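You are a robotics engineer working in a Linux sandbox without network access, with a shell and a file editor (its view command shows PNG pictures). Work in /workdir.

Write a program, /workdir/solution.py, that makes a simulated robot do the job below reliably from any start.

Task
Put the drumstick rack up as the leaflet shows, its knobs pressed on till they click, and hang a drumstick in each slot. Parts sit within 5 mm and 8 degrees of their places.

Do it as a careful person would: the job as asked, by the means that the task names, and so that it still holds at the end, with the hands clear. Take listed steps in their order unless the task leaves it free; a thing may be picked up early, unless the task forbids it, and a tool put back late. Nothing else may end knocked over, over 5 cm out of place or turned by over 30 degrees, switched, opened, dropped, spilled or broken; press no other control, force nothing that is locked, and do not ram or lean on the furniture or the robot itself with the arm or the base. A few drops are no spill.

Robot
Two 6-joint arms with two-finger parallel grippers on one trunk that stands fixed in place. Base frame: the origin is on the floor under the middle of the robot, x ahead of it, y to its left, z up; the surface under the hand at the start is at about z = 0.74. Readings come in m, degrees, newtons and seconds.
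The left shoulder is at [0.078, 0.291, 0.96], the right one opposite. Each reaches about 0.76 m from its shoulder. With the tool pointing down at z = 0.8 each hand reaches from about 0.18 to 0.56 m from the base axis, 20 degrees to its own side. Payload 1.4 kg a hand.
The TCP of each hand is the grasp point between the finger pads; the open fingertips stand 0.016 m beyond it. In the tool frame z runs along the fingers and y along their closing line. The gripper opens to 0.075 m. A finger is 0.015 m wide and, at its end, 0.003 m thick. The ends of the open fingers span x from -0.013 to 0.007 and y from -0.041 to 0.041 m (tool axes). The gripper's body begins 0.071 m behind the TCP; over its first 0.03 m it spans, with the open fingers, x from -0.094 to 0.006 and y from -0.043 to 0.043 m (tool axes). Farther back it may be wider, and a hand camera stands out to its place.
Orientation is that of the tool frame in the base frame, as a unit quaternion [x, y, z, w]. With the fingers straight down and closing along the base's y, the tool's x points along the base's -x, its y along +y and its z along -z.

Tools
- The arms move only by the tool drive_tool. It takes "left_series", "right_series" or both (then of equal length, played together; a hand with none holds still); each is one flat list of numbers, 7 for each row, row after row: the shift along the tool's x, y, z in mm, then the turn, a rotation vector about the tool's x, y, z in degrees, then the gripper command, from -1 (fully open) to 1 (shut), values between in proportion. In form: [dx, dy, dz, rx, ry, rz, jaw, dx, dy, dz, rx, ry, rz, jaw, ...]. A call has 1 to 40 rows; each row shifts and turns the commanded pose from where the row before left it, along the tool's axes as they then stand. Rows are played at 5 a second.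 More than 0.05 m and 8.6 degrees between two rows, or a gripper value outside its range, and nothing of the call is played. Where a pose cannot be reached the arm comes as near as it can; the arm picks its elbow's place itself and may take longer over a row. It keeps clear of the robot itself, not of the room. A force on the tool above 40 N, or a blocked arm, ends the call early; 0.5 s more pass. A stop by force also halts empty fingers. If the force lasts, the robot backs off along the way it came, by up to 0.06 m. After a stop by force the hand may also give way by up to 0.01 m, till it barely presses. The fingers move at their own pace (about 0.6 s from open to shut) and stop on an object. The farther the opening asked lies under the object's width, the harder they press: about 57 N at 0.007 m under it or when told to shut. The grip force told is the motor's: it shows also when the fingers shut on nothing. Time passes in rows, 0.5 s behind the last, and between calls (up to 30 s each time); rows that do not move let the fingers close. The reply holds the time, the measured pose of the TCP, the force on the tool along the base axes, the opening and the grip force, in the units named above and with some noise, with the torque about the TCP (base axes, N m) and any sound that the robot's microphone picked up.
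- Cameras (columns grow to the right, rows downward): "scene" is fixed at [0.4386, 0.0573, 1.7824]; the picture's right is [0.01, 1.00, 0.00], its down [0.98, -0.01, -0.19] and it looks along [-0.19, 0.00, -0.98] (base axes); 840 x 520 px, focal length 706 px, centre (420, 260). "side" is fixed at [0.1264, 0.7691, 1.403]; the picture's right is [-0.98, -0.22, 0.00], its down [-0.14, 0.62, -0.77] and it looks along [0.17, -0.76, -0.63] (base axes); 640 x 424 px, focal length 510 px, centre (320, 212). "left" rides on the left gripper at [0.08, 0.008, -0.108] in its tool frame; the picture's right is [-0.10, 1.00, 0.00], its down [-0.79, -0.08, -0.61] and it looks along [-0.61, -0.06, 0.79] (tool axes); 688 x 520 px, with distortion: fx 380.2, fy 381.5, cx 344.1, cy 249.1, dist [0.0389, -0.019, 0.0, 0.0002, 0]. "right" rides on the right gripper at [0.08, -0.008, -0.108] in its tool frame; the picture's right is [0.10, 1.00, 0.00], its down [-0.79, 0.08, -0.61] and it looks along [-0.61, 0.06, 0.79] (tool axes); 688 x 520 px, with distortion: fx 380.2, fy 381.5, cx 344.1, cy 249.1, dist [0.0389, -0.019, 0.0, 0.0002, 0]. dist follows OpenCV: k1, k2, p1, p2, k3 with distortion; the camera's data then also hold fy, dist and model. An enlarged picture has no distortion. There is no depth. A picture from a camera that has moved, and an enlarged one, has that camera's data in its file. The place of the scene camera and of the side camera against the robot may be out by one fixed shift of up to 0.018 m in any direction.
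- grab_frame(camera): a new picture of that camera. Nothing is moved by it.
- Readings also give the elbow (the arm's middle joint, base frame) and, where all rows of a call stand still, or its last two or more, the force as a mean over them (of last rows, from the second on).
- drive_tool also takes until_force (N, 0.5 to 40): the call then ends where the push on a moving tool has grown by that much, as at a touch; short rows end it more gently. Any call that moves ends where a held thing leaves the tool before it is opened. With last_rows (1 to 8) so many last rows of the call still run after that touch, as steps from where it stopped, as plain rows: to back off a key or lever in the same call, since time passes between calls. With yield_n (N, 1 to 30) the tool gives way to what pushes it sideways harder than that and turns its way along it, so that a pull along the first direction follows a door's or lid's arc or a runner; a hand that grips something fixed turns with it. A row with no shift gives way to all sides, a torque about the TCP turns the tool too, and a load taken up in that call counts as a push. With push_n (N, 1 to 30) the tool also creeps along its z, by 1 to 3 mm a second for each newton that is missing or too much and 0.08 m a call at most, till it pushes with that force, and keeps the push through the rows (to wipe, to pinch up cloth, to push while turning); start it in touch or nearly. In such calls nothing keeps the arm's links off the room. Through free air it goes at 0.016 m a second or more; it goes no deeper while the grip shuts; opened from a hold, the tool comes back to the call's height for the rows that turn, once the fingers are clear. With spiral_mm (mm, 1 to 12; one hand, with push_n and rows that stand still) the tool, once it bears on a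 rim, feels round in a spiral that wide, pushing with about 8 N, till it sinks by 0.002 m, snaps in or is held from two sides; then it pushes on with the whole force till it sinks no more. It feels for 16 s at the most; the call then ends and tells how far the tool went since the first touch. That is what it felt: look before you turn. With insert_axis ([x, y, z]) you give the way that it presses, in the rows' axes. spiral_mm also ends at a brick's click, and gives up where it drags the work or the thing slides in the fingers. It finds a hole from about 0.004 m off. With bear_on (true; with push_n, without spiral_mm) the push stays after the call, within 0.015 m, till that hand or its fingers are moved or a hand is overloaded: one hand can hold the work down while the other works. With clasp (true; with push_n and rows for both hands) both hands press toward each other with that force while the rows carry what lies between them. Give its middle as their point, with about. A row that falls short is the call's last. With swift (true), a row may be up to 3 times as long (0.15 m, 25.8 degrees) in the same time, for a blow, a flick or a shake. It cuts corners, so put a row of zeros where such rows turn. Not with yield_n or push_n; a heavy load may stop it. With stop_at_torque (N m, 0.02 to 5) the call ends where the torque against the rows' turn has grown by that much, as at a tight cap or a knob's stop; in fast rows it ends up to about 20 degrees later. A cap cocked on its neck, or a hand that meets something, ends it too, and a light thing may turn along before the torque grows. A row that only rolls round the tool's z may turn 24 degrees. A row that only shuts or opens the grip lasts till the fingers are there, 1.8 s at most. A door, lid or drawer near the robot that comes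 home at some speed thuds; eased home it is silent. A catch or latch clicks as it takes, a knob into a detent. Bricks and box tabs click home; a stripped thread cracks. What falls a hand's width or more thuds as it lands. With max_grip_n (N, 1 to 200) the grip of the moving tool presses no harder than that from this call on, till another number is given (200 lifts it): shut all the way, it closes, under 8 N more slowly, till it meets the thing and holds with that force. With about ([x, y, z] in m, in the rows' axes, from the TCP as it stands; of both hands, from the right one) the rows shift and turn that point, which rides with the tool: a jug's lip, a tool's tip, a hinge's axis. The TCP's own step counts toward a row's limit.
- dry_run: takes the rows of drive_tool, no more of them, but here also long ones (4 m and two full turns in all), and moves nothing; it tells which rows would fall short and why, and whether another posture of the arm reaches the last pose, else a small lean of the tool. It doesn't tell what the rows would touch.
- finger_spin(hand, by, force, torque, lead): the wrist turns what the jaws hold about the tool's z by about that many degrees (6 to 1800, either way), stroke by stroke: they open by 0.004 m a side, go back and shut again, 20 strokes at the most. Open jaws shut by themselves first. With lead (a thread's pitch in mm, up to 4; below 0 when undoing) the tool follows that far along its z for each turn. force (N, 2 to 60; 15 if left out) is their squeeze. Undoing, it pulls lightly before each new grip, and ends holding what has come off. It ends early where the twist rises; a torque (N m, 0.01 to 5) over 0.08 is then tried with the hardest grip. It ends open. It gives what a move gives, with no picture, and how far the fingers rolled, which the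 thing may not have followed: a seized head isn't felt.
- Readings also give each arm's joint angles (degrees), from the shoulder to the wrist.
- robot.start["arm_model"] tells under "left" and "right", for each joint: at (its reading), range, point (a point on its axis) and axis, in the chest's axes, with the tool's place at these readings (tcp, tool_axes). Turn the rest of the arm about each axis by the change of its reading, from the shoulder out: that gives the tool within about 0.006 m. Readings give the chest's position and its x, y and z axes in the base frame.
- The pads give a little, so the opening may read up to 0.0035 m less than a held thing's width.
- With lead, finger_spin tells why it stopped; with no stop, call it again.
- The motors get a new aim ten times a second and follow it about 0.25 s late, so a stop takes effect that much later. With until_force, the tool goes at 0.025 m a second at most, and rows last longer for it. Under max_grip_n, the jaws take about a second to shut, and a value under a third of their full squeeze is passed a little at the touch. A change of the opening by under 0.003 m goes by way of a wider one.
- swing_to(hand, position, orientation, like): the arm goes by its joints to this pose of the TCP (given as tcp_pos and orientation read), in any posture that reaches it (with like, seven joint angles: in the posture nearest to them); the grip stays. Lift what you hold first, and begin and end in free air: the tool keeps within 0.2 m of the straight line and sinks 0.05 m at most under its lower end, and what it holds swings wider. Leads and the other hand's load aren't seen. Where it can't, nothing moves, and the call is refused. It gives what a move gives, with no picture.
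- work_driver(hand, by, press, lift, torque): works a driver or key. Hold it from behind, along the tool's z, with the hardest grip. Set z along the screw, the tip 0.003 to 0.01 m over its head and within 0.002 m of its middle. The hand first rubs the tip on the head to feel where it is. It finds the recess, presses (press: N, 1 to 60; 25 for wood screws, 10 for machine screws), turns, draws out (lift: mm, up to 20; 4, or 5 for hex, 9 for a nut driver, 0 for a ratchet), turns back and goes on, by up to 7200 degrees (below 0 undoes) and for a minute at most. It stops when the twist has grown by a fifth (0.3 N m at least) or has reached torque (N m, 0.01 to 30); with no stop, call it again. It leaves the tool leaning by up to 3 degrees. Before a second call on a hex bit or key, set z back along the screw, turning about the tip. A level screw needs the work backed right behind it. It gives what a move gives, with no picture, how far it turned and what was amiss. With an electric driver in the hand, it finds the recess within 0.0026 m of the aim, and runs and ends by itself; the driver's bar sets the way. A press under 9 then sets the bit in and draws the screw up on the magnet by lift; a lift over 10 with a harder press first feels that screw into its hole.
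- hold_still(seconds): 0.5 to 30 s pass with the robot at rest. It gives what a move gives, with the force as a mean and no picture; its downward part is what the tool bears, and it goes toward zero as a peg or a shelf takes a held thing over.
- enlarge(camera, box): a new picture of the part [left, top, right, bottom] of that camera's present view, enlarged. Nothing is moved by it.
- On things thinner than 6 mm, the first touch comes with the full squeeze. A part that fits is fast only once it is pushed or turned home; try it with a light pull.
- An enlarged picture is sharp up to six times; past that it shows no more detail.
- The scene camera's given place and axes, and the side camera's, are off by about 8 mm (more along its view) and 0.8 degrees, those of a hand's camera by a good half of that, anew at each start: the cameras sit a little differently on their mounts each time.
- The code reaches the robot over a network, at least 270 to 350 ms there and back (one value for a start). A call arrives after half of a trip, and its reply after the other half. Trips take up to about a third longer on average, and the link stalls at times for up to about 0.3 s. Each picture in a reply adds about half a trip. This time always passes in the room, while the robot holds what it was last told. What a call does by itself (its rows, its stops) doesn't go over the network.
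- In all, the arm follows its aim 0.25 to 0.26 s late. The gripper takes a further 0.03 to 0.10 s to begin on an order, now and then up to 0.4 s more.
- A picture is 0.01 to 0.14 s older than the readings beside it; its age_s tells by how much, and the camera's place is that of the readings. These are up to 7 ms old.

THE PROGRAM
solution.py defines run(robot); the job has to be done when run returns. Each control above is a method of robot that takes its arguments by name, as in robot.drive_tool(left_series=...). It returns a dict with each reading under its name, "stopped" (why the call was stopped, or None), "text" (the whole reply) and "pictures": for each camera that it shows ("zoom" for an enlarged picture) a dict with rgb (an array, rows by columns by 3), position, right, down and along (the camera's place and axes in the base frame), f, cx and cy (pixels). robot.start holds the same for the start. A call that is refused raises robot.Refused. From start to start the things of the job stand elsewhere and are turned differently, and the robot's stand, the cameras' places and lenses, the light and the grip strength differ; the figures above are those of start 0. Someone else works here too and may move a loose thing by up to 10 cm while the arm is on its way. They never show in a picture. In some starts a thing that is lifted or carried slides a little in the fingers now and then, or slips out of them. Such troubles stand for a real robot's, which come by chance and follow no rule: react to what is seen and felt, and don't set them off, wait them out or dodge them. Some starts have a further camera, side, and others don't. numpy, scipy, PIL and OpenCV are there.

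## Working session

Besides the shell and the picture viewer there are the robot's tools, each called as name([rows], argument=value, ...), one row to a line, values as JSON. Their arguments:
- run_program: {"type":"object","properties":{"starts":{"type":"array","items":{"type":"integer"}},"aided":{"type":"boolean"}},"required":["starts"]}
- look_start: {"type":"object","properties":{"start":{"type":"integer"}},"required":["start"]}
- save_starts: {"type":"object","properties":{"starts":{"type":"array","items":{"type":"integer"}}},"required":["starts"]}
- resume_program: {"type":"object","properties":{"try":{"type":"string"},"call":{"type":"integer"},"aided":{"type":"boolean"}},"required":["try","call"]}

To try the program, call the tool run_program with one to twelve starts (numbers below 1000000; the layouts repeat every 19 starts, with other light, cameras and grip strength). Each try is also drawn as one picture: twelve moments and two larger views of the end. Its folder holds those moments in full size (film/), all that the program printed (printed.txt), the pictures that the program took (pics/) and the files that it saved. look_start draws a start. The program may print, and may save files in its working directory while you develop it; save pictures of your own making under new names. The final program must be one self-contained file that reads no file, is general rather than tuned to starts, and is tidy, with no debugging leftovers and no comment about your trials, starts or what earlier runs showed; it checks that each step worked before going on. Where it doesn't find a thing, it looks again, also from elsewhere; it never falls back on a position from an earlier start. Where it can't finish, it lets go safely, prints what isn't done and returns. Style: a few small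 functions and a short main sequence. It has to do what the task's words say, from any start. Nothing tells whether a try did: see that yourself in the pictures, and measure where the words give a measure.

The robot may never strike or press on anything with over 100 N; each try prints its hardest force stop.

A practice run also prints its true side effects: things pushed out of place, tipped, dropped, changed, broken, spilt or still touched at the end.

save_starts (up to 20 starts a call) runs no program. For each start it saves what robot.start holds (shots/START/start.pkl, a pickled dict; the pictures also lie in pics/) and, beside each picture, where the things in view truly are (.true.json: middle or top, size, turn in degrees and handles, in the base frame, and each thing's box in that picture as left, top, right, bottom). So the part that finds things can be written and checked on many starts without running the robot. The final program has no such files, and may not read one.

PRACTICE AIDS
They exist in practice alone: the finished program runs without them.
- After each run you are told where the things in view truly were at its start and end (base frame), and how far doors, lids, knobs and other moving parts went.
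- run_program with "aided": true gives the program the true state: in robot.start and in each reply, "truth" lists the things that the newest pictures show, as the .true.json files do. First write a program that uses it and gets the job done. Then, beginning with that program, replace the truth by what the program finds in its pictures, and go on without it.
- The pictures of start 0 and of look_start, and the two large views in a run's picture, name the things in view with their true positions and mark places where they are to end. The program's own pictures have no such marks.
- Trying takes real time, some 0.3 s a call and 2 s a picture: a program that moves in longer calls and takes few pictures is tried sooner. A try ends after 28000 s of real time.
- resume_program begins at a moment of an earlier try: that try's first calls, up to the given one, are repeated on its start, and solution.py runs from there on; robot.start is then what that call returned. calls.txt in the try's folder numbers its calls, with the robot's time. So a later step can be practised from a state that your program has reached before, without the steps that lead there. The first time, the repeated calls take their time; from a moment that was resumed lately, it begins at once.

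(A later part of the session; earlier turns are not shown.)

View /workdir/tmp/a.png

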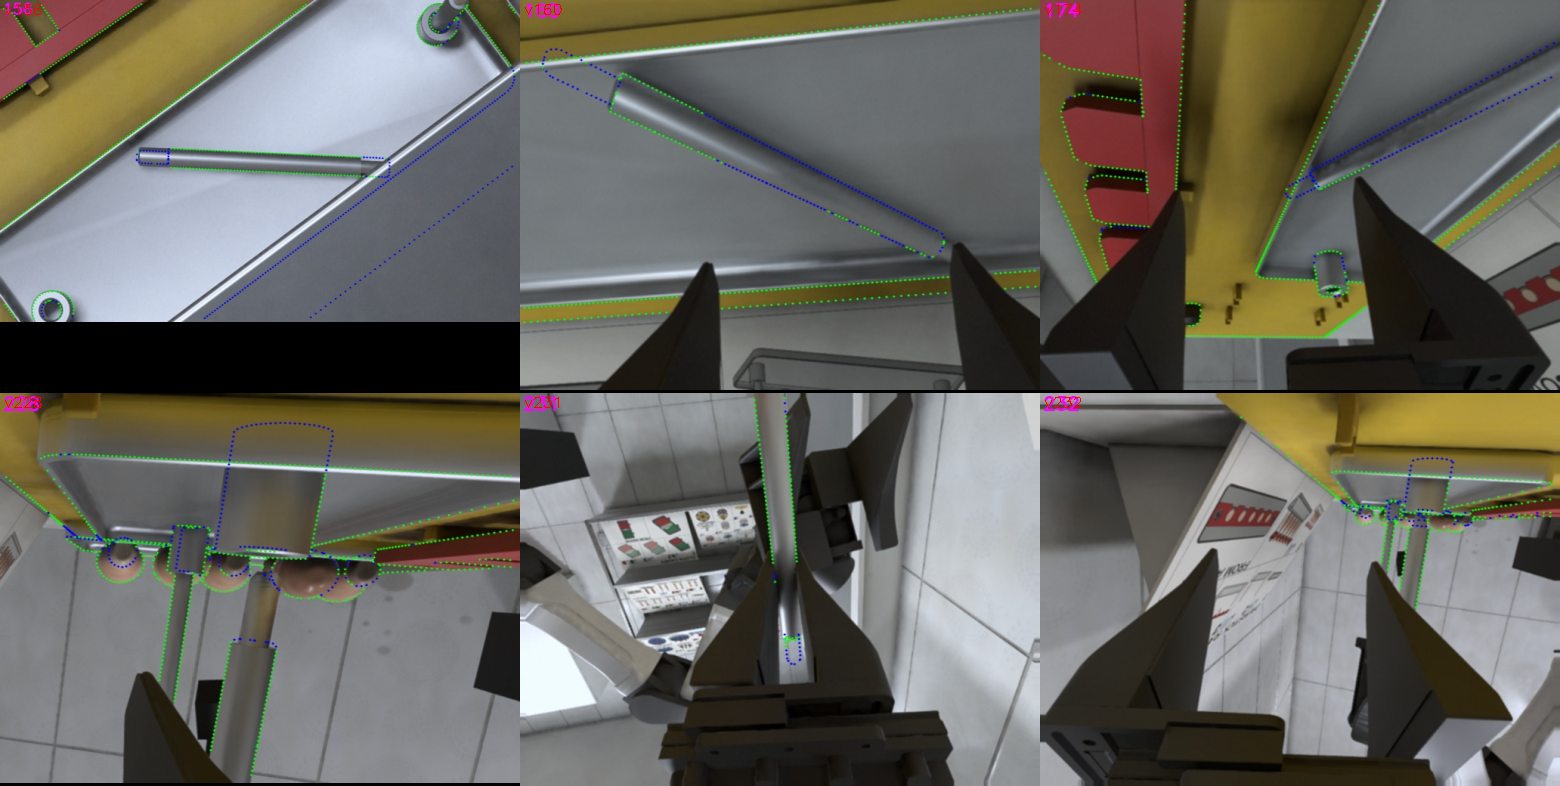

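```bash
cd /workdir && wc src/* && cat src/10_geom.py src/20_shapes.py src/30_vision.py
```

```text
  137   696  4802 src/10_geom.py
  155  1075  7899 src/20_shapes.py
  349  2262 18655 src/30_vision.py
   90   498  4403 src/40_arm.py
  289  1610 13953 src/50_cell.py
  288  1968 14802 src/60_find.py
  103   625  5252 src/65_watch.py
  260  1775 13439 src/70_handle.py
  178   791  7135 src/80_build.py
 1849 11300 90340 total
"""Put up the drumstick rack: posts, slotted bar, knobs, then a drumstick in each slot.

The arms' readings are only roughly true, so every step is guided by the cameras: outline
models of the parts are fitted to the edges in the pictures, and each fit also refines a model
of the arms' errors. Lengths are in mm and angles in degrees; a twist is [shift, turn].
"""
import collections
import contextlib
import copy
import functools
import itertools

import cv2
import numpy as np
from scipy.spatial import cKDTree
from scipy.spatial.transform import Rotation

X, Y, Z = np.eye(3)
inv, norm = np.linalg.inv, np.linalg.norm


# ---------------------------------------------------------------- geometry

def unit(v):
    return v / (norm(v, axis=-1, keepdims=True) + 1e-12)


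def shift(v):
    pose = np.eye(4)
    pose[:3, 3] = v
    return pose


def turn(v):
    pose = np.eye(4)
    pose[:3, :3] = cv2.Rodrigues(np.radians(np.array(v, float)))[0]
    return pose


def frame(origin, z, y):
    """The pose at origin with this z axis, its y axis as near to y as can be."""
    pose, x = shift(origin), unit(np.cross(y, z))
    pose[:3, :3] = np.c_[x, np.cross(unit(z), x), unit(z)]
    return pose


def apply(pose, points):
    return np.asarray(points) @ pose[:3, :3].T + pose[:3, 3]


def nudged(pose, twist):
    """The pose shifted, and turned about its own origin, along the base axes."""
    out = turn(twist[3:]) @ pose
    out[:3, 3] = pose[:3, 3] + twist[:3]
    return out


def twist_between(start, end):
    spin = Rotation.from_matrix(end[:3, :3] @ start[:3, :3].T).as_rotvec(degrees=True)
    return np.r_[end[:3, 3] - start[:3, 3], spin]


def between(start, end, count):
    """Poses at equal steps from the start toward the end."""
    twist = twist_between(start, end)
    return [nudged(start, twist * k / count) for k in range(count)]


def angle(a, b):
    return np.degrees(np.arccos(np.clip(unit(a) @ unit(b), -1, 1)))


def heading(v):
    return np.degrees(np.arctan2(v[1], v[0]))


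def twist_slopes(axes, origin):
    """Shifts along the axes and turns about them at origin, as twists about the base's origin."""
    return np.block([[axes, np.radians(np.cross(origin, axes.T).T)], [0 * axes, axes]])


def tool_pose(position, yaw=0, pitch=0, roll=0):
    """Fingers straight down, then raised by pitch toward the heading yaw."""
    return shift(position) @ turn(Z * yaw) @ turn(Y * (180 - pitch)) @ turn(Z * roll)


# ---------------------------------------------------------------- kinematics

SIDE = {"left": -1, "right": 1}
JOINT_LOW = np.array([-148, -88, 22, -88, 15, -118])
JOINT_HIGH = np.array([173, 118, 175, 88, 165, 118])
LINK_MASSES = (0, 1.3, 1.0, 0.5, 0.4, 0.7)
LINK_CENTRES = ((0, 0, 0), (0, 0, 130), (120, 0, 55), (60, 0, 30), (0, 0, 0), (75, 0, 0))


def link_poses(hand, q):
    """Turret, upper arm, forearm, wrist, hand, flange and tool."""
    s = SIDE[hand]
    steps = [shift([60, -300 * s, 960]) @ turn(Z * s * q[0]), shift(X * 20) @ turn(Y * q[1]),
             shift(Z * 264) @ turn(Y * (q[2] - 90)), shift([245, 0, 60]) @ turn(Y * q[3]),
             shift(X * 74) @ turn(Z * s * (90 - q[4])), turn(X * s * q[5]),
             shift([166.3, 0, -44]) @ turn(Y * 90)]
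    return list(itertools.accumulate(steps, np.matmul))


def joints_for(hand, tool):
    """Joint angles for a tool pose; beyond the arm's reach they leave the joints' range."""
    s = SIDE[hand]
    wrist = apply(tool, [-44, 0, -166.3]) - [60, -300 * s, 960]
    local = turn(-Z * heading(wrist)) @ tool
    dip, swing = np.arctan2(-local[2, 2], local[0, 2]), np.arcsin(np.clip(local[1, 2], -1, 1))
    rest = turn(-Z * np.degrees(swing)) @ turn(-Y * np.degrees(dip)) @ local
    out, up = norm(wrist[:2]) - 20 - 74 * np.cos(dip), wrist[2] + 74 * np.sin(dip)
    upper, fore, crank = 264, np.hypot(245, 60), np.arctan2(60, 245)
    bend = np.arccos(np.clip((out ** 2 + up ** 2 - upper ** 2 - fore ** 2) / (2 * upper * fore), -1, 1))
    lean = np.arctan2(out, up) - np.arctan2(fore * np.sin(bend), upper + fore * np.cos(bend))
    q = [lean, bend + crank, dip - lean - bend - crank + np.pi / 2, np.pi / 2 - s * swing,
         s * np.arctan2(rest[2, 1], rest[1, 1])]
    return np.r_[s * heading(wrist), np.degrees(q)]


def joint_room(q):
    return min((q - JOINT_LOW).min(), (JOINT_HIGH - q).min())


def joint_axes(hand, links):
    s = SIDE[hand]
    return np.array([link[:3, :3] @ axis for link, axis in zip(links, (s * Z, Y, Y, Y, -s * Z, s * X))])


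def gravity_torques(hand, q):
    links = link_poses(hand, q)[:6]
    centres = np.array([apply(link, centre) for link, centre in zip(links, LINK_CENTRES)])
    levers = centres - np.array(links)[:, None, :3, 3]
    return -9.81e-3 * np.triu(np.cross(joint_axes(hand, links)[:, None], levers)[..., 2]) @ LINK_MASSES


# ---------------------------------------------------------------- shapes

class Solid:
    """A closed surface over a stack of counter-clockwise rings; slack is its outline's doubt, if it has one."""

    def __init__(self, rings, colour, slack=0.3, hides=True):
        self.a = np.array(rings, float)
        self.b = np.roll(self.a, -1, axis=1)
        self.colour, self.slack, self.hides = colour, slack, hides
        self.quads = np.stack([self.a[:-1], self.b[:-1], self.b[1:], self.a[1:]], axis=2)
        self.normals = np.cross(self.b[1:] - self.a[:-1], self.a[1:] - self.b[:-1])

    def cloud(self):
        """Points on the surface, for judging clearances; sparse on the robot's bulky parts."""
        gap = 3.5 if self.colour else 16
        rings = np.vstack([np.linspace(a, b, int(np.abs(b - a).max() / gap) + 2) for a, b in itertools.pairwise(self.a)])
        lines = [*zip(rings.reshape(-1, 3), np.roll(rings, 1, axis=1).reshape(-1, 3))]
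        if self.hides:
            lines += [(corner, cap.mean(0)) for cap in self.a[[0, -1]] for corner in cap]
        points = np.vstack([np.linspace(a, b, int(norm(b - a) / gap) + 2) for a, b in lines])
        return points[np.unique((points / gap).round(), axis=0, return_index=True)[1]]

    def facing(self, eye):
        """Which faces an eye sees: the lower cap, each band of quads, the upper cap."""
        sides = ((eye - self.a[:-1]) * self.normals).sum(-1) > 0
        return np.vstack([eye[2] < self.a[0, :, 2], sides, eye[2] > self.a[-1, :, 2]]).astype(int)

    def outline(self, eye):
        """The silhouette's segments, running counter-clockwise as the eye sees them."""
        front = self.facing(eye)
        sense = np.r_[np.diff(front, axis=0).ravel(), (np.roll(front, 1, axis=1) - front)[1:-1].ravel()]
        segments = np.stack([np.vstack([*self.a, *self.a[:-1]]), np.vstack([*self.b, *self.a[1:]])], axis=1)
        return np.concatenate([segments[sense > 0], segments[sense < 0, ::-1]])


def refined(rows, step=14):
    """The rows of a profile with more put between, at most step apart in the first column."""
    rows = np.array(rows, float)
    parts = [np.linspace(a, b, int((b[0] - a[0]) // step) + 1, endpoint=False) for a, b in zip(rows, rows[1:])]
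    return np.vstack(parts + [rows[-1:]])


def lathe(profile, colour, centre=(0, 0), sides=28, **options):
    """A turned solid from rows (z, radius) or (z, radius along x, radius along y)."""
    t = np.linspace(0, 2 * np.pi, sides, endpoint=False)
    return Solid([np.c_[centre[0] + row[1] * np.cos(t), centre[1] + row[-1] * np.sin(t), row[0] + 0 * t]
                  for row in refined(profile)], colour, **options)


def prism(corners, low, high, colour, **options):
    return Solid([[(x, y, z) for x, y in corners] for z in (low, high)], colour, **options)


def block(rows, colour=None, **options):
    """A solid from rectangular sections (z, x from, x to, y from, y to)."""
    return Solid([[(a, c, z), (b, c, z), (b, d, z), (a, d, z)] for z, a, b, c, d in refined(rows)],
                 colour, **options)


def rounded_rectangle(half_x, half_y, radius):
    corners = enumerate([(1, 1), (-1, 1), (-1, -1), (1, -1)])
    return [(sx * (half_x - radius) + radius * np.cos(t), sy * (half_y - radius) + radius * np.sin(t))
            for k, (sx, sy) in corners for t in np.linspace(k, k + 1, 5) * np.pi / 2]


BOARD_TOP = 754
POST_Y = (150, -150)
SLOT_Y = (-106, -53, 0, 53, 106)
SOCKET_FLOOR, SOCKET_TOP = 4, 34
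POST_SHOULDER, POST_LENGTH = 140, 160
BAR_THICK, KNOB_HEIGHT = 9, 20


def bar_corners():
    notch = [(-23.8, 13), (-16.7, 8.95), (9, 8.95), (9, -8.95), (-16.7, -8.95), (-23.8, -13)]
    slots = [(x, y + slot) for slot in SLOT_Y[::-1] for x, y in notch]
    return [(-23.8, -167.7), (23.8, -167.7), (23.8, 167.7), (-23.8, 167.7)] + slots


def bar_tiles():
    """The bar in small pieces, by which to tell what it hides."""
    teeth = [(-23, y + 26.5, 17) for y in (-159, *SLOT_Y)] + [(-23, y, 9) for y in (-158.5, 158.5)]
    return [block([(z, x, 23, y - half, y + half) for z in (0, BAR_THICK)], "red", slack=None)
            for x, y, half in teeth + [(9.5, y, 10) for y in SLOT_Y]]


# The board's origin is on its top, a drumstick's in its knuckle, other parts' on their underside.
SHAPES = {
    "board": [prism(rounded_rectangle(149.6, 439.4, 1), -14, -1.8, "yellow", slack=1.0, hides=False)],
    "tray": [prism(rounded_rectangle(140.2, 115.2, 14.5), 12.7, 12.8, "steel", slack=1.5, hides=False)],
    "pan": [prism(rounded_rectangle(60, 172.2, 12), 14.9, 15, "steel", slack=1.0, hides=False)]
    + [lathe([(3.6, 11.7), (SOCKET_TOP, 11.7)], "steel", (0, y)) for y in POST_Y]
    + [lathe([(32.5, 6.2), (32.6, 6.2)], "bore", (0, y), slack=0.6, hides=False) for y in POST_Y],
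    "post": [lathe([(0, 5), (1, 6), (POST_SHOULDER, 6), (POST_SHOULDER, 4), (157.5, 4), (POST_LENGTH, 2.5)],
                   "chrome")],
    "bar": [prism(bar_corners(), 0, BAR_THICK, "red", hides=False), *bar_tiles()],
    "knob": [lathe([(0, 11), (16, 11), (KNOB_HEIGHT, 7)], "black")],
    "drumstick": [lathe([(-116.7, 3.3, 4), (-115.5, 7.9, 9.5), (-112.5, 12, 14.5), (-107.5, 15, 18),
                         (-94.5, 18.4, 22.2), (-80.5, 19, 22.8), (-59, 15.8, 19), (-36, 8.8, 10.5),
                         (-24.5, 5.7, 6.8), (-18.5, 5.3, 6.3), (-8, 5.5, 6.5), (-6.5, 7.5, 7.5), (-4, 12, 12),
                         (4, 11.8, 11.8), (7.5, 9.3, 9.3), (9, 7, 7), (9.5, 5, 5)], "skin", slack=0.5)],
    "leaflet": [prism([(0, -210), (297, -210), (297, 210), (0, 210)], -3, 0, "paper", slack=1.5, hides=False)],
    "post holder": [block([(z - 3, 0, 16, -11, 11), (z + 3, 0, 16, -11, 11)], "yellow") for z in (15, 125)],
    "bar holder": [block([(-8, -31, 31, y - 4, y + 4), (6, -31, 31, y - 4, y + 4)], "yellow") for y in (-80, 80)],
    "pedestal": [block([(795, -80, 162, y, y + 144), (857, -80, 162, y, y + 144)]) for y in range(-432, 432, 144)],
    "upper arm": [block([(-35, -36, 36, -45, 45), (300, -36, 36, -45, 45)])],
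    "forearm": [block([(25, a, a + 70, -42, 42), (95, a, a + 70, -42, 42)]) for a in range(0, 280, 70)],
    "wrist": [block([(-32, -32, 40, -38, 38), (30, -32, 106, -38, 38), (92, 0, 106, -32, 32)])],
    "palm": [block([(-87, -94, 7, -43, 43), (-63, -94, 7, -43, 43)]),
             lathe([(-200, 31), (-87, 31)], None, (-44, 0), sides=10),
             block([(-124, -15, 75, -15, 15), (-114, -15, 75, -15, 15)]),
             block([(-133, 73, 103, -21, 21), (-103, 73, 103, -21, 21)])],
}
FINGER = [(-64, -93, 7.5, 2.5, 23.6), (-54.2, -93, 7.5, 2.5, 24), (-44, -66.5, 7.3, 2.5, 20.15),
          (-31, -48.5, 7.1, 2.4, 14.9), (-11.6, -30.5, 6.9, 0.9, 7.05), (15, -7, 6.5, 0, 2.6), (16, -4, 4.7, 0, 1.6)]


class Body:
    """Something placed relative to a parent: a part, a piece of the robot or a camera."""

    def __init__(self, kind, state=np.eye(4), parent=None):
        self.kind, self.state, self.parent, self.solids = kind, state, parent, SHAPES.get(kind, [])

    @property
    def pose(self):
        return self.parent.pose @ self.state if self.parent else self.state

    def step(self, start, twist):
        self.state = nudged(start, twist)

    def slopes(self):
        return twist_slopes(self.parent.pose[:3, :3] if self.parent else np.eye(3), self.point())

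    def point(self, x=0, y=0, z=0):
        return apply(self.pose, [x, y, z])

    @property
    def axis(self):
        return self.pose[:3, 2]

    def middle(self):
        return self.cloud().mean(0)

    def cloud(self):
        return apply(self.pose, np.vstack([solid.cloud for solid in self.solids]))


@functools.cache
def gripper_solids(opening):
    half = opening / 2
    return [block([(z, a, b, half + c, half + d) for z, a, b, c, d in FINGER], "black"),
            block([(z, a, b, -half - d, -half - c) for z, a, b, c, d in FINGER], "black"), *SHAPES["palm"]]


# ---------------------------------------------------------------- pictures

def ramp(value, low, high):
    return np.clip((value - low) / (high - low), 0, 1)


def likeness(rgb, colour):
    """From 0 to 1, how much these pixels look like the named material."""
    r, g, b = np.moveaxis(rgb, -1, 0)
    total = r + g + b + 15
    red, yellow = (r - g) / total, (g - b) / total
    if colour == "yellow":
        return ramp(yellow, 0.12, 0.19) * ramp(red, 0.25, 0.18)
    if colour == "red":
        return ramp(red - yellow, 0.10, 0.20)
    if colour == "skin":
        return ramp(red + yellow, 0.04, 0.085) * ramp(yellow, 0.19, 0.15) * ramp(red - yellow, 0.25, 0.18) * ramp(total, 110, 170)
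    if colour == "black":
        return ramp(total, 360, 270) * ramp(np.abs(r - b), 45, 25)
    return ramp(yellow, 0.24, 0.14) * ramp(red, 0.14, 0.08)


def colour_cast(rgb):
    """The tint of a picture's bright greys."""
    pixels = np.float32(rgb).reshape(-1, 3)
    greys = pixels[(pixels.min(1) >= 0.6 * pixels.max(1)) & (pixels.max(1) < 250)]
    white = np.median(greys[greys.sum(1) >= np.percentile(greys.sum(1), 70)], axis=0)
    return white / white.mean()


def sample(image, pixels):
    """Interpolated values at an array of pixel places."""
    places = np.float32(pixels).reshape(len(pixels), -1, 2)
    values = cv2.remap(image, places, None, cv2.INTER_LINEAR, borderMode=cv2.BORDER_REPLICATE)
    return values.reshape(pixels.shape[:-1] + image.shape[2:])


def told_pose(picture):
    return frame(np.array(picture["position"]) * 1000, np.array(picture["along"]), np.array(picture["down"]))


class View:
    """An undistorted picture with its camera and the depths that are expected in it."""

    def __init__(self, picture, camera, cast=1):
        self.camera, self.f = camera, picture["f"]
        self.centre = np.array([picture["cx"], picture["cy"]]) - 0.5
        rgb = np.ascontiguousarray(picture["rgb"])
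        self.size = np.array(rgb.shape[1::-1])
< truncated lines 353-381 >
...: -face[0]):
            cv2.fillPoly(image, [corners], float(depth))
        self.depths = np.minimum(image, self.backdrop)

    def frozen(self, screens):
        """A copy that keeps the camera, and what stands in its way, as they are now."""
        view = copy.copy(self)
        view.shade(screens)
        view.backdrop, view.camera = cv2.erode(view.depths, np.ones((7, 7))), Body("camera", self.camera.pose)
        return view

    def blanked(self, bodies):
        """A frozen copy that shows nothing where these bodies are."""
        view = self.frozen(bodies)
        view.backdrop *= view.backdrop == 1e5
        return view

    def contour(self, body, solid, step=5):
        """A solid's visible silhouette: points in space and in the picture, outward normals, depths."""
        ends = apply(body.pose, solid.outline(apply(inv(body.pose), self.camera.point())))
        far = np.maximum(norm(ends - self.camera.point(), axis=2).mean(1), 50)
        across = norm(np.cross(ends[:, 1] - ends[:, 0], unit(ends.mean(1) - self.camera.point())), axis=1)
        run = np.r_[0, np.cumsum(across * self.f / far + 1e-6)]
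        step = max(step, run[-1] / 600)
        place = np.interp(np.arange(step / 2, run[-1], step), run, np.arange(len(run)))
        start, end = ends[place.astype(int)].transpose(1, 0, 2)
        points = start + (end - start) * (place % 1)[:, None]
        pixels, depth = self.project(points)
        normals = unit(self.project(points + 0.1 * unit(end - start))[0] - pixels)[:, ::-1] * [-1, 1]
        keep = self.holds(pixels) & (depth > 25)
        for outward, bulge in ((3, 8), (-2, 60)):
            column, row = np.int32(np.clip(pixels + outward * normals + 0.5, 0, self.size - 1)).T
            keep &= self.depths[row, column] > depth - bulge
        return points[keep], pixels[keep], normals[keep], depth[keep]

    def edges(self, pixels, normals, colour, reach):
        """At each pixel along the normals: just where an edge of that material lies, and how clear it is.

        Skin may lose its colour in the shade, and chrome mirrors other things except on its top.
        """
        steps = np.arange(-reach - 3, reach + 4)
        line = pixels[:, None] + steps[:, None] * normals[:, None]
        sideways = 1.5 * normals[:, None, ::-1] * [1, -1]
        profile = sum(sample(self.rgb, line + k * sideways) for k in (-1, 0, 1)) / 3
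        change = (profile[:, 2:] - profile[:, :-2])[:, 1:-1]
        grey = change.mean(-1)
        strength = np.sqrt(grey ** 2 + 2 * ((change - grey[..., None]) ** 2).sum(-1))
        disguised = {"skin": 1, "chrome": ramp(normals @ self.camera.pose[2, :2, None], 0.5, 0.1)}.get(colour, 0)
        like = np.maximum(likeness(profile, colour), np.float32(0.3 * disguised))
        clear = strength / (strength + 30) * like[:, :-4] * (1 - 0.6 * like[:, 4:]) * (strength > 4)
        if colour in ("black", "bore"):
            clear *= grey > 0
        before, here, after = strength[:, :-2], strength[:, 1:-1], strength[:, 2:]
        fine = 0.5 * (after - before) / np.maximum(2 * here - before - after, 1e-3)
        return steps[3:-3] + np.clip(fine, -0.5, 0.5), clear[:, 1:-1] * (here >= before) * (here > after)


def colouring(views, body):
    """How much the pictures look like the body's material, just inside and just outside its outline."""
    solid, samples = body.solids[0], [(1, 0)]
    for view in views:
        _, pixels, normals, _ = view.contour(body, solid)
        if len(pixels):
            samples += list(likeness(sample(view.rgb, pixels[:, None] + [[-2.5], [3.5]] * normals[:, None]), solid.colour))
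    return np.mean(samples, axis=0)


def shade(views, bodies):
    for view in views:
        view.shade(bodies)


class Outline:
    """A solid's visible outline, and the edges across it as far out as the state's doubt reaches."""

    def __init__(self, view, body, solid, slopes, doubt):
        points, pixels, normals, depth = view.contour(body, solid)
        self.body, self.count = body, len(points)
        if self.count:
            local = np.c_[normals * view.f, -((pixels - view.centre) * normals).sum(1)] / depth[:, None]
            gradients = local @ view.camera.pose[:3, :3].T
            self.rows = np.c_[gradients, np.radians(np.cross(points, gradients))] @ slopes
            self.sigma = np.hypot(0.5, solid.slack * view.f / depth)
            self.spread = np.sqrt(abs((self.rows @ doubt * self.rows).sum(1).mean()))
            self.reach = int(min(4 * self.spread, 150) + 2 * self.sigma.mean() + 3)
            self.places, self.clear = view.edges(pixels, normals, solid.colour, self.reach)

    def support(self, shifts, blur):
        """How well the edges bear out each of many shifts of the outline's points."""
        width = np.hypot(self.sigma.mean() + 0.3, blur * self.spread)
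        kernel = np.exp(-0.5 * (np.arange(-int(3 * width), int(3 * width) + 1)[None] / width) ** 2)
        soft = np.minimum(cv2.filter2D(self.clear, -1, kernel), cv2.dilate(self.clear, np.uint8(kernel > 0.13)))
        soft[:, [0, -1]] = 0
        columns = np.clip(np.int32(shifts + self.reach + 0.5), 0, 2 * self.reach)
        return soft.ravel()[columns + soft.shape[1] * np.arange(self.count)].sum(1) / (self.count + 24)

    def pull(self, width):
        """The information on the state, the pull on it, and how well each point lies on an edge."""
        variance = self.sigma ** 2 + 0.8 + width ** 2
        best = np.arange(self.count), np.argmax(self.clear * np.exp(-0.5 * self.places ** 2 / variance[:, None]), axis=1)
        offsets, clear = self.places[best], self.clear[best]
        hits = ramp(clear, 0.04, 0.17) * ramp(np.abs(offsets) / (self.sigma + 0.4), 2, 1)
        trust = clear * ramp(hits.mean() + width / 4, 0.1, 0.5) / (1 + offsets ** 2 / variance) ** 2
        weights = trust / self.sigma ** 2 / (0.8 + trust.sum() / 12)
        return self.rows.T @ (self.rows * weights[:, None]), self.rows.T @ (weights * offsets), hits


def square_root(covariance):
    values, vectors = np.linalg.eigh(covariance)
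    return vectors * np.sqrt(np.maximum(values, 0))


def likeliest_change(outlines, doubt):
    """The change of state within the doubt that best lays the outlines on edges, bred from random ones."""
    root, random = square_root(doubt), np.random.default_rng(0)
    effects, axes = np.linalg.eigh(root.T @ sum(o.rows.T @ o.rows / o.count for o in outlines) @ root)
    basis = root @ axes[:, effects > 0.1][:, -12:]
    rows, best = [np.float32(outline.rows @ basis).T for outline in outlines], np.zeros((1, basis.shape[1]))
    noise = random.normal(0, 1.2, (1800, basis.shape[1]))
    for scale in 0.65 ** np.arange(8):
        trials = np.float32(np.vstack([best, random.choice(best, len(noise)) + noise]))
        support = sum(outline.support(trials @ slopes, 0.15 * scale) for outline, slopes in zip(outlines, rows))
        best = trials[np.argsort((trials ** 2).sum(1) - 800 * support)[:20]]
        noise = random.normal(0, 1.2, (600, basis.shape[1]))
        noise *= np.where(random.random(noise.shape) < 0.15, 1, 0.65 * scale * random.random((600, 1)))
    return basis @ best[0]


class Belief:
    """A joint Gaussian estimate of the states of some bodies, refined by pictures."""

    def __init__(self):
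        self.part, self.covariance, self.hits = {}, np.zeros((0, 0)), {}

    def track(self, body, doubt):
        """Begins anew with a body whose state has this spread."""
        if body not in self.part:
            self.part[body] = slice(len(self.covariance), len(self.covariance) + len(doubt))
            self.covariance = np.pad(self.covariance, (0, len(doubt)))
        self.fade(body, 0, doubt)

    def fade(self, body, keep, doubt):
        """Keeps a share of what is known of a body's state; the rest reverts to the doubt."""
        part = self.part[body]
        self.covariance[:, part] *= keep
        self.covariance.T[:, part] *= keep
        self.covariance[part, part] += np.diag((1 - keep ** 2) * np.square(doubt))

    def slopes(self, body):
        rows = self.slopes(body.parent) if body.parent else np.zeros((6, len(self.covariance)))
        if body in self.part:
            rows[:, self.part[body]] = body.slopes()
        return rows

    def outlines(self, views, bodies, doubt):
        slopes = {body: self.slopes(body) for body in bodies + [view.camera for view in views]}
        outlines = (Outline(view, body, solid, slopes[body] - slopes[view.camera], doubt)
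                    for view in views for body in bodies for solid in body.solids if solid.colour and solid.slack)
        return [outline for outline in outlines if outline.count]

    def move(self, states, change):
        for body, part in self.part.items():
            body.step(states[body], change[part])
        return change

    def descend(self, views, bodies, states, moved):
        """A search, then an iterated Kalman update, from a guess; gives the change and its covariance."""
        prior, gain = self.covariance, np.eye(len(moved))
        self.move(states, moved)
        self.hits = {**self.hits, **dict.fromkeys(bodies, ())}
        for doubt in (prior, prior / 2, prior / 16):
            outlines = self.outlines(views, bodies, doubt)
            if not any(outline.spread > 1.2 for outline in outlines):
                break
            moved = self.move(states, moved + likeliest_change(outlines, doubt))
        for width in (1.5, 0.5, 0):
            if not (outlines := outlines and self.outlines(views, bodies, 0 * prior)):
                break
            information, pull, hits = zip(*(outline.pull(width) for outline in outlines))
            gain = inv(np.eye(len(prior)) + sum(information) @ prior)
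            moved = self.move(states, prior @ gain @ (sum(pull) + sum(information) @ moved))
            for body in bodies:
                self.hits[body] = [hit for outline, found in zip(outlines, hits) if outline.body is body for hit in found]
        return moved, (prior @ gain + gain.T @ prior) / 2

    def fit(self, views, bodies, least=0, guesses=1):
        """Lays the bodies' outlines on the edges, unless they then match less than the least share."""
        states, none, trials = {body: body.state for body in self.part}, np.zeros(len(self.covariance)), []
        for k in range(guesses):
            guess = square_root(self.covariance) @ np.random.default_rng(k).normal(none) if k else none
            trials.append((*self.descend(views, bodies, states, guess), self.hits, self.match(*bodies)))
            if self.match(*bodies) > 0.8:
                break
        moved, covariance, self.hits, match = max(trials, key=lambda trial: trial[-1])
        self.move(states, moved if match >= least else none)
        if match >= least:
            self.covariance = covariance

    def match(self, *bodies, benefit=0):
        """The share of the bodies' outline on edges in their last fit; benefit if little of it showed."""
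        hits = [hit for body in bodies for hit in self.hits.get(body, ())]
        return float((sum(hits) + 6 * benefit) / (len(hits) + 6))

    def between(self, body, other, point):
        """The covariance of a point of a body, relative to another body."""
        slopes = inv(twist_slopes(np.eye(3), point))[:3] @ (self.slopes(body) - self.slopes(other))
        return slopes @ self.covariance @ slopes.T


def align(views, bodies, doubt, mover=None, benefit=0):
    """Fits by moving only the mover, or else the first body; tells how well the bodies match."""
    belief = Belief()
    belief.track(mover or bodies[0], doubt)
    belief.fit(views, bodies)
    return belief.match(*bodies, benefit=benefit)


def edge_field(image):
    """Edge directions as doubled angles, weighted by a saturating edge strength."""
    dx, dy = (cv2.Sobel(image, cv2.CV_32F, k, 1 - k).reshape(*image.shape[:2], -1) for k in (1, 0))
    power = (dx * dx + dy * dy).mean(-1, keepdims=True)
    return np.dstack([(dx * dx - dy * dy).mean(-1), (2 * dx * dy).mean(-1)]) / (power + 30 ** 2)


def stencil(body, scale):
    """What edge_field and the colour map show around a body seen from above, as a kernel."""
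    half = int(norm(body.cloud()[:, :2], axis=1).max() / scale) + 6
    mask = np.zeros((8 * half + 4,) * 2, np.uint8)
    for faces in (body.solids[0].quads.reshape(-1, 4, 3), body.solids[0].a[:1]):
        for face in np.int32(4 * (apply(body.pose, faces)[..., :2] / scale + half) + 2):
            cv2.fillPoly(mask, [face], 255)
    mask = cv2.GaussianBlur(cv2.resize(np.float32(mask), None, fx=0.25, fy=0.25, interpolation=cv2.INTER_AREA),
                            (0, 0), 0.6)
    edges = edge_field(mask / 15)
    inside = mask / 255
    around = cv2.dilate(inside, np.ones((7, 7))) - inside
    return np.dstack([edges / norm(edges, axis=2).sum(), 0.5 * inside / inside.sum() - 0.25 * around / around.sum()])


def plan_view(views, grid, colour):
    """Edges and the material's likeness on a level grid of points, as a mean over the views that show them."""
    total = np.zeros((*grid.shape[:2], 4), np.float32)
    for view in views:
        pixels, depth = view.project(grid)
        seen = view.holds(pixels) & (depth > 30) & (sample(cv2.erode(view.depths, np.ones((5, 5))), pixels) > depth + 10)
        blur = 0.4 * norm(grid[0, 1] - grid[0, 0]) * view.f / max(np.median(depth), 200)
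        flat = sample(cv2.GaussianBlur(view.rgb, (0, 0), blur), pixels)
        total += np.dstack([edge_field(flat), likeness(flat, colour) - 0.4, seen]) * seen[..., None]
    return total[..., :3] / (total[..., 3:] + 0.2)


def spot(views, earlier, kind, rest, yaws, area, taken):
    """Likely poses and their scores, best first, of a thing that rests as given in the area.

    What the earlier views show too, or lies at the taken points, does not count.
    """
    scale, middle = np.clip(np.ptp(Body(kind).cloud()) / 80, 2.5, 6), Z * Body(kind, rest).middle()
    xs, ys = (np.arange(low, high, scale) for low, high in zip(*area))
    grid = np.dstack([*np.meshgrid(xs, ys), np.zeros((len(ys), len(xs)))]) + middle
    free, colour = taken.query(grid[..., :2], distance_upper_bound=7)[0] > 7, SHAPES[kind][0].colour
    field = (plan_view(views, grid, colour) - plan_view(earlier, grid, colour)) * free[..., None]
    best, best_yaw = np.full(free.shape, -1, np.float32), np.zeros(free.shape)
    for yaw in yaws:
        kernel = stencil(Body(kind, turn(Z * yaw) @ rest), scale)
        score = sum(cv2.filter2D(field[..., k], -1, kernel[..., k], borderType=cv2.BORDER_CONSTANT) for k in range(3))
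        best_yaw[score > best] = yaw
        best = np.maximum(best, score)
    peaks = map(tuple, np.argwhere((best == cv2.dilate(best, np.ones((int(18 / scale) * 2 + 1,) * 2))) & (best > (0.08 if earlier else 0.25))))
    return [(shift(grid[peak] - middle) @ turn(Z * best_yaw[peak]) @ rest, best[peak])
            for peak in sorted(peaks, key=lambda peak: -best[peak])]
```

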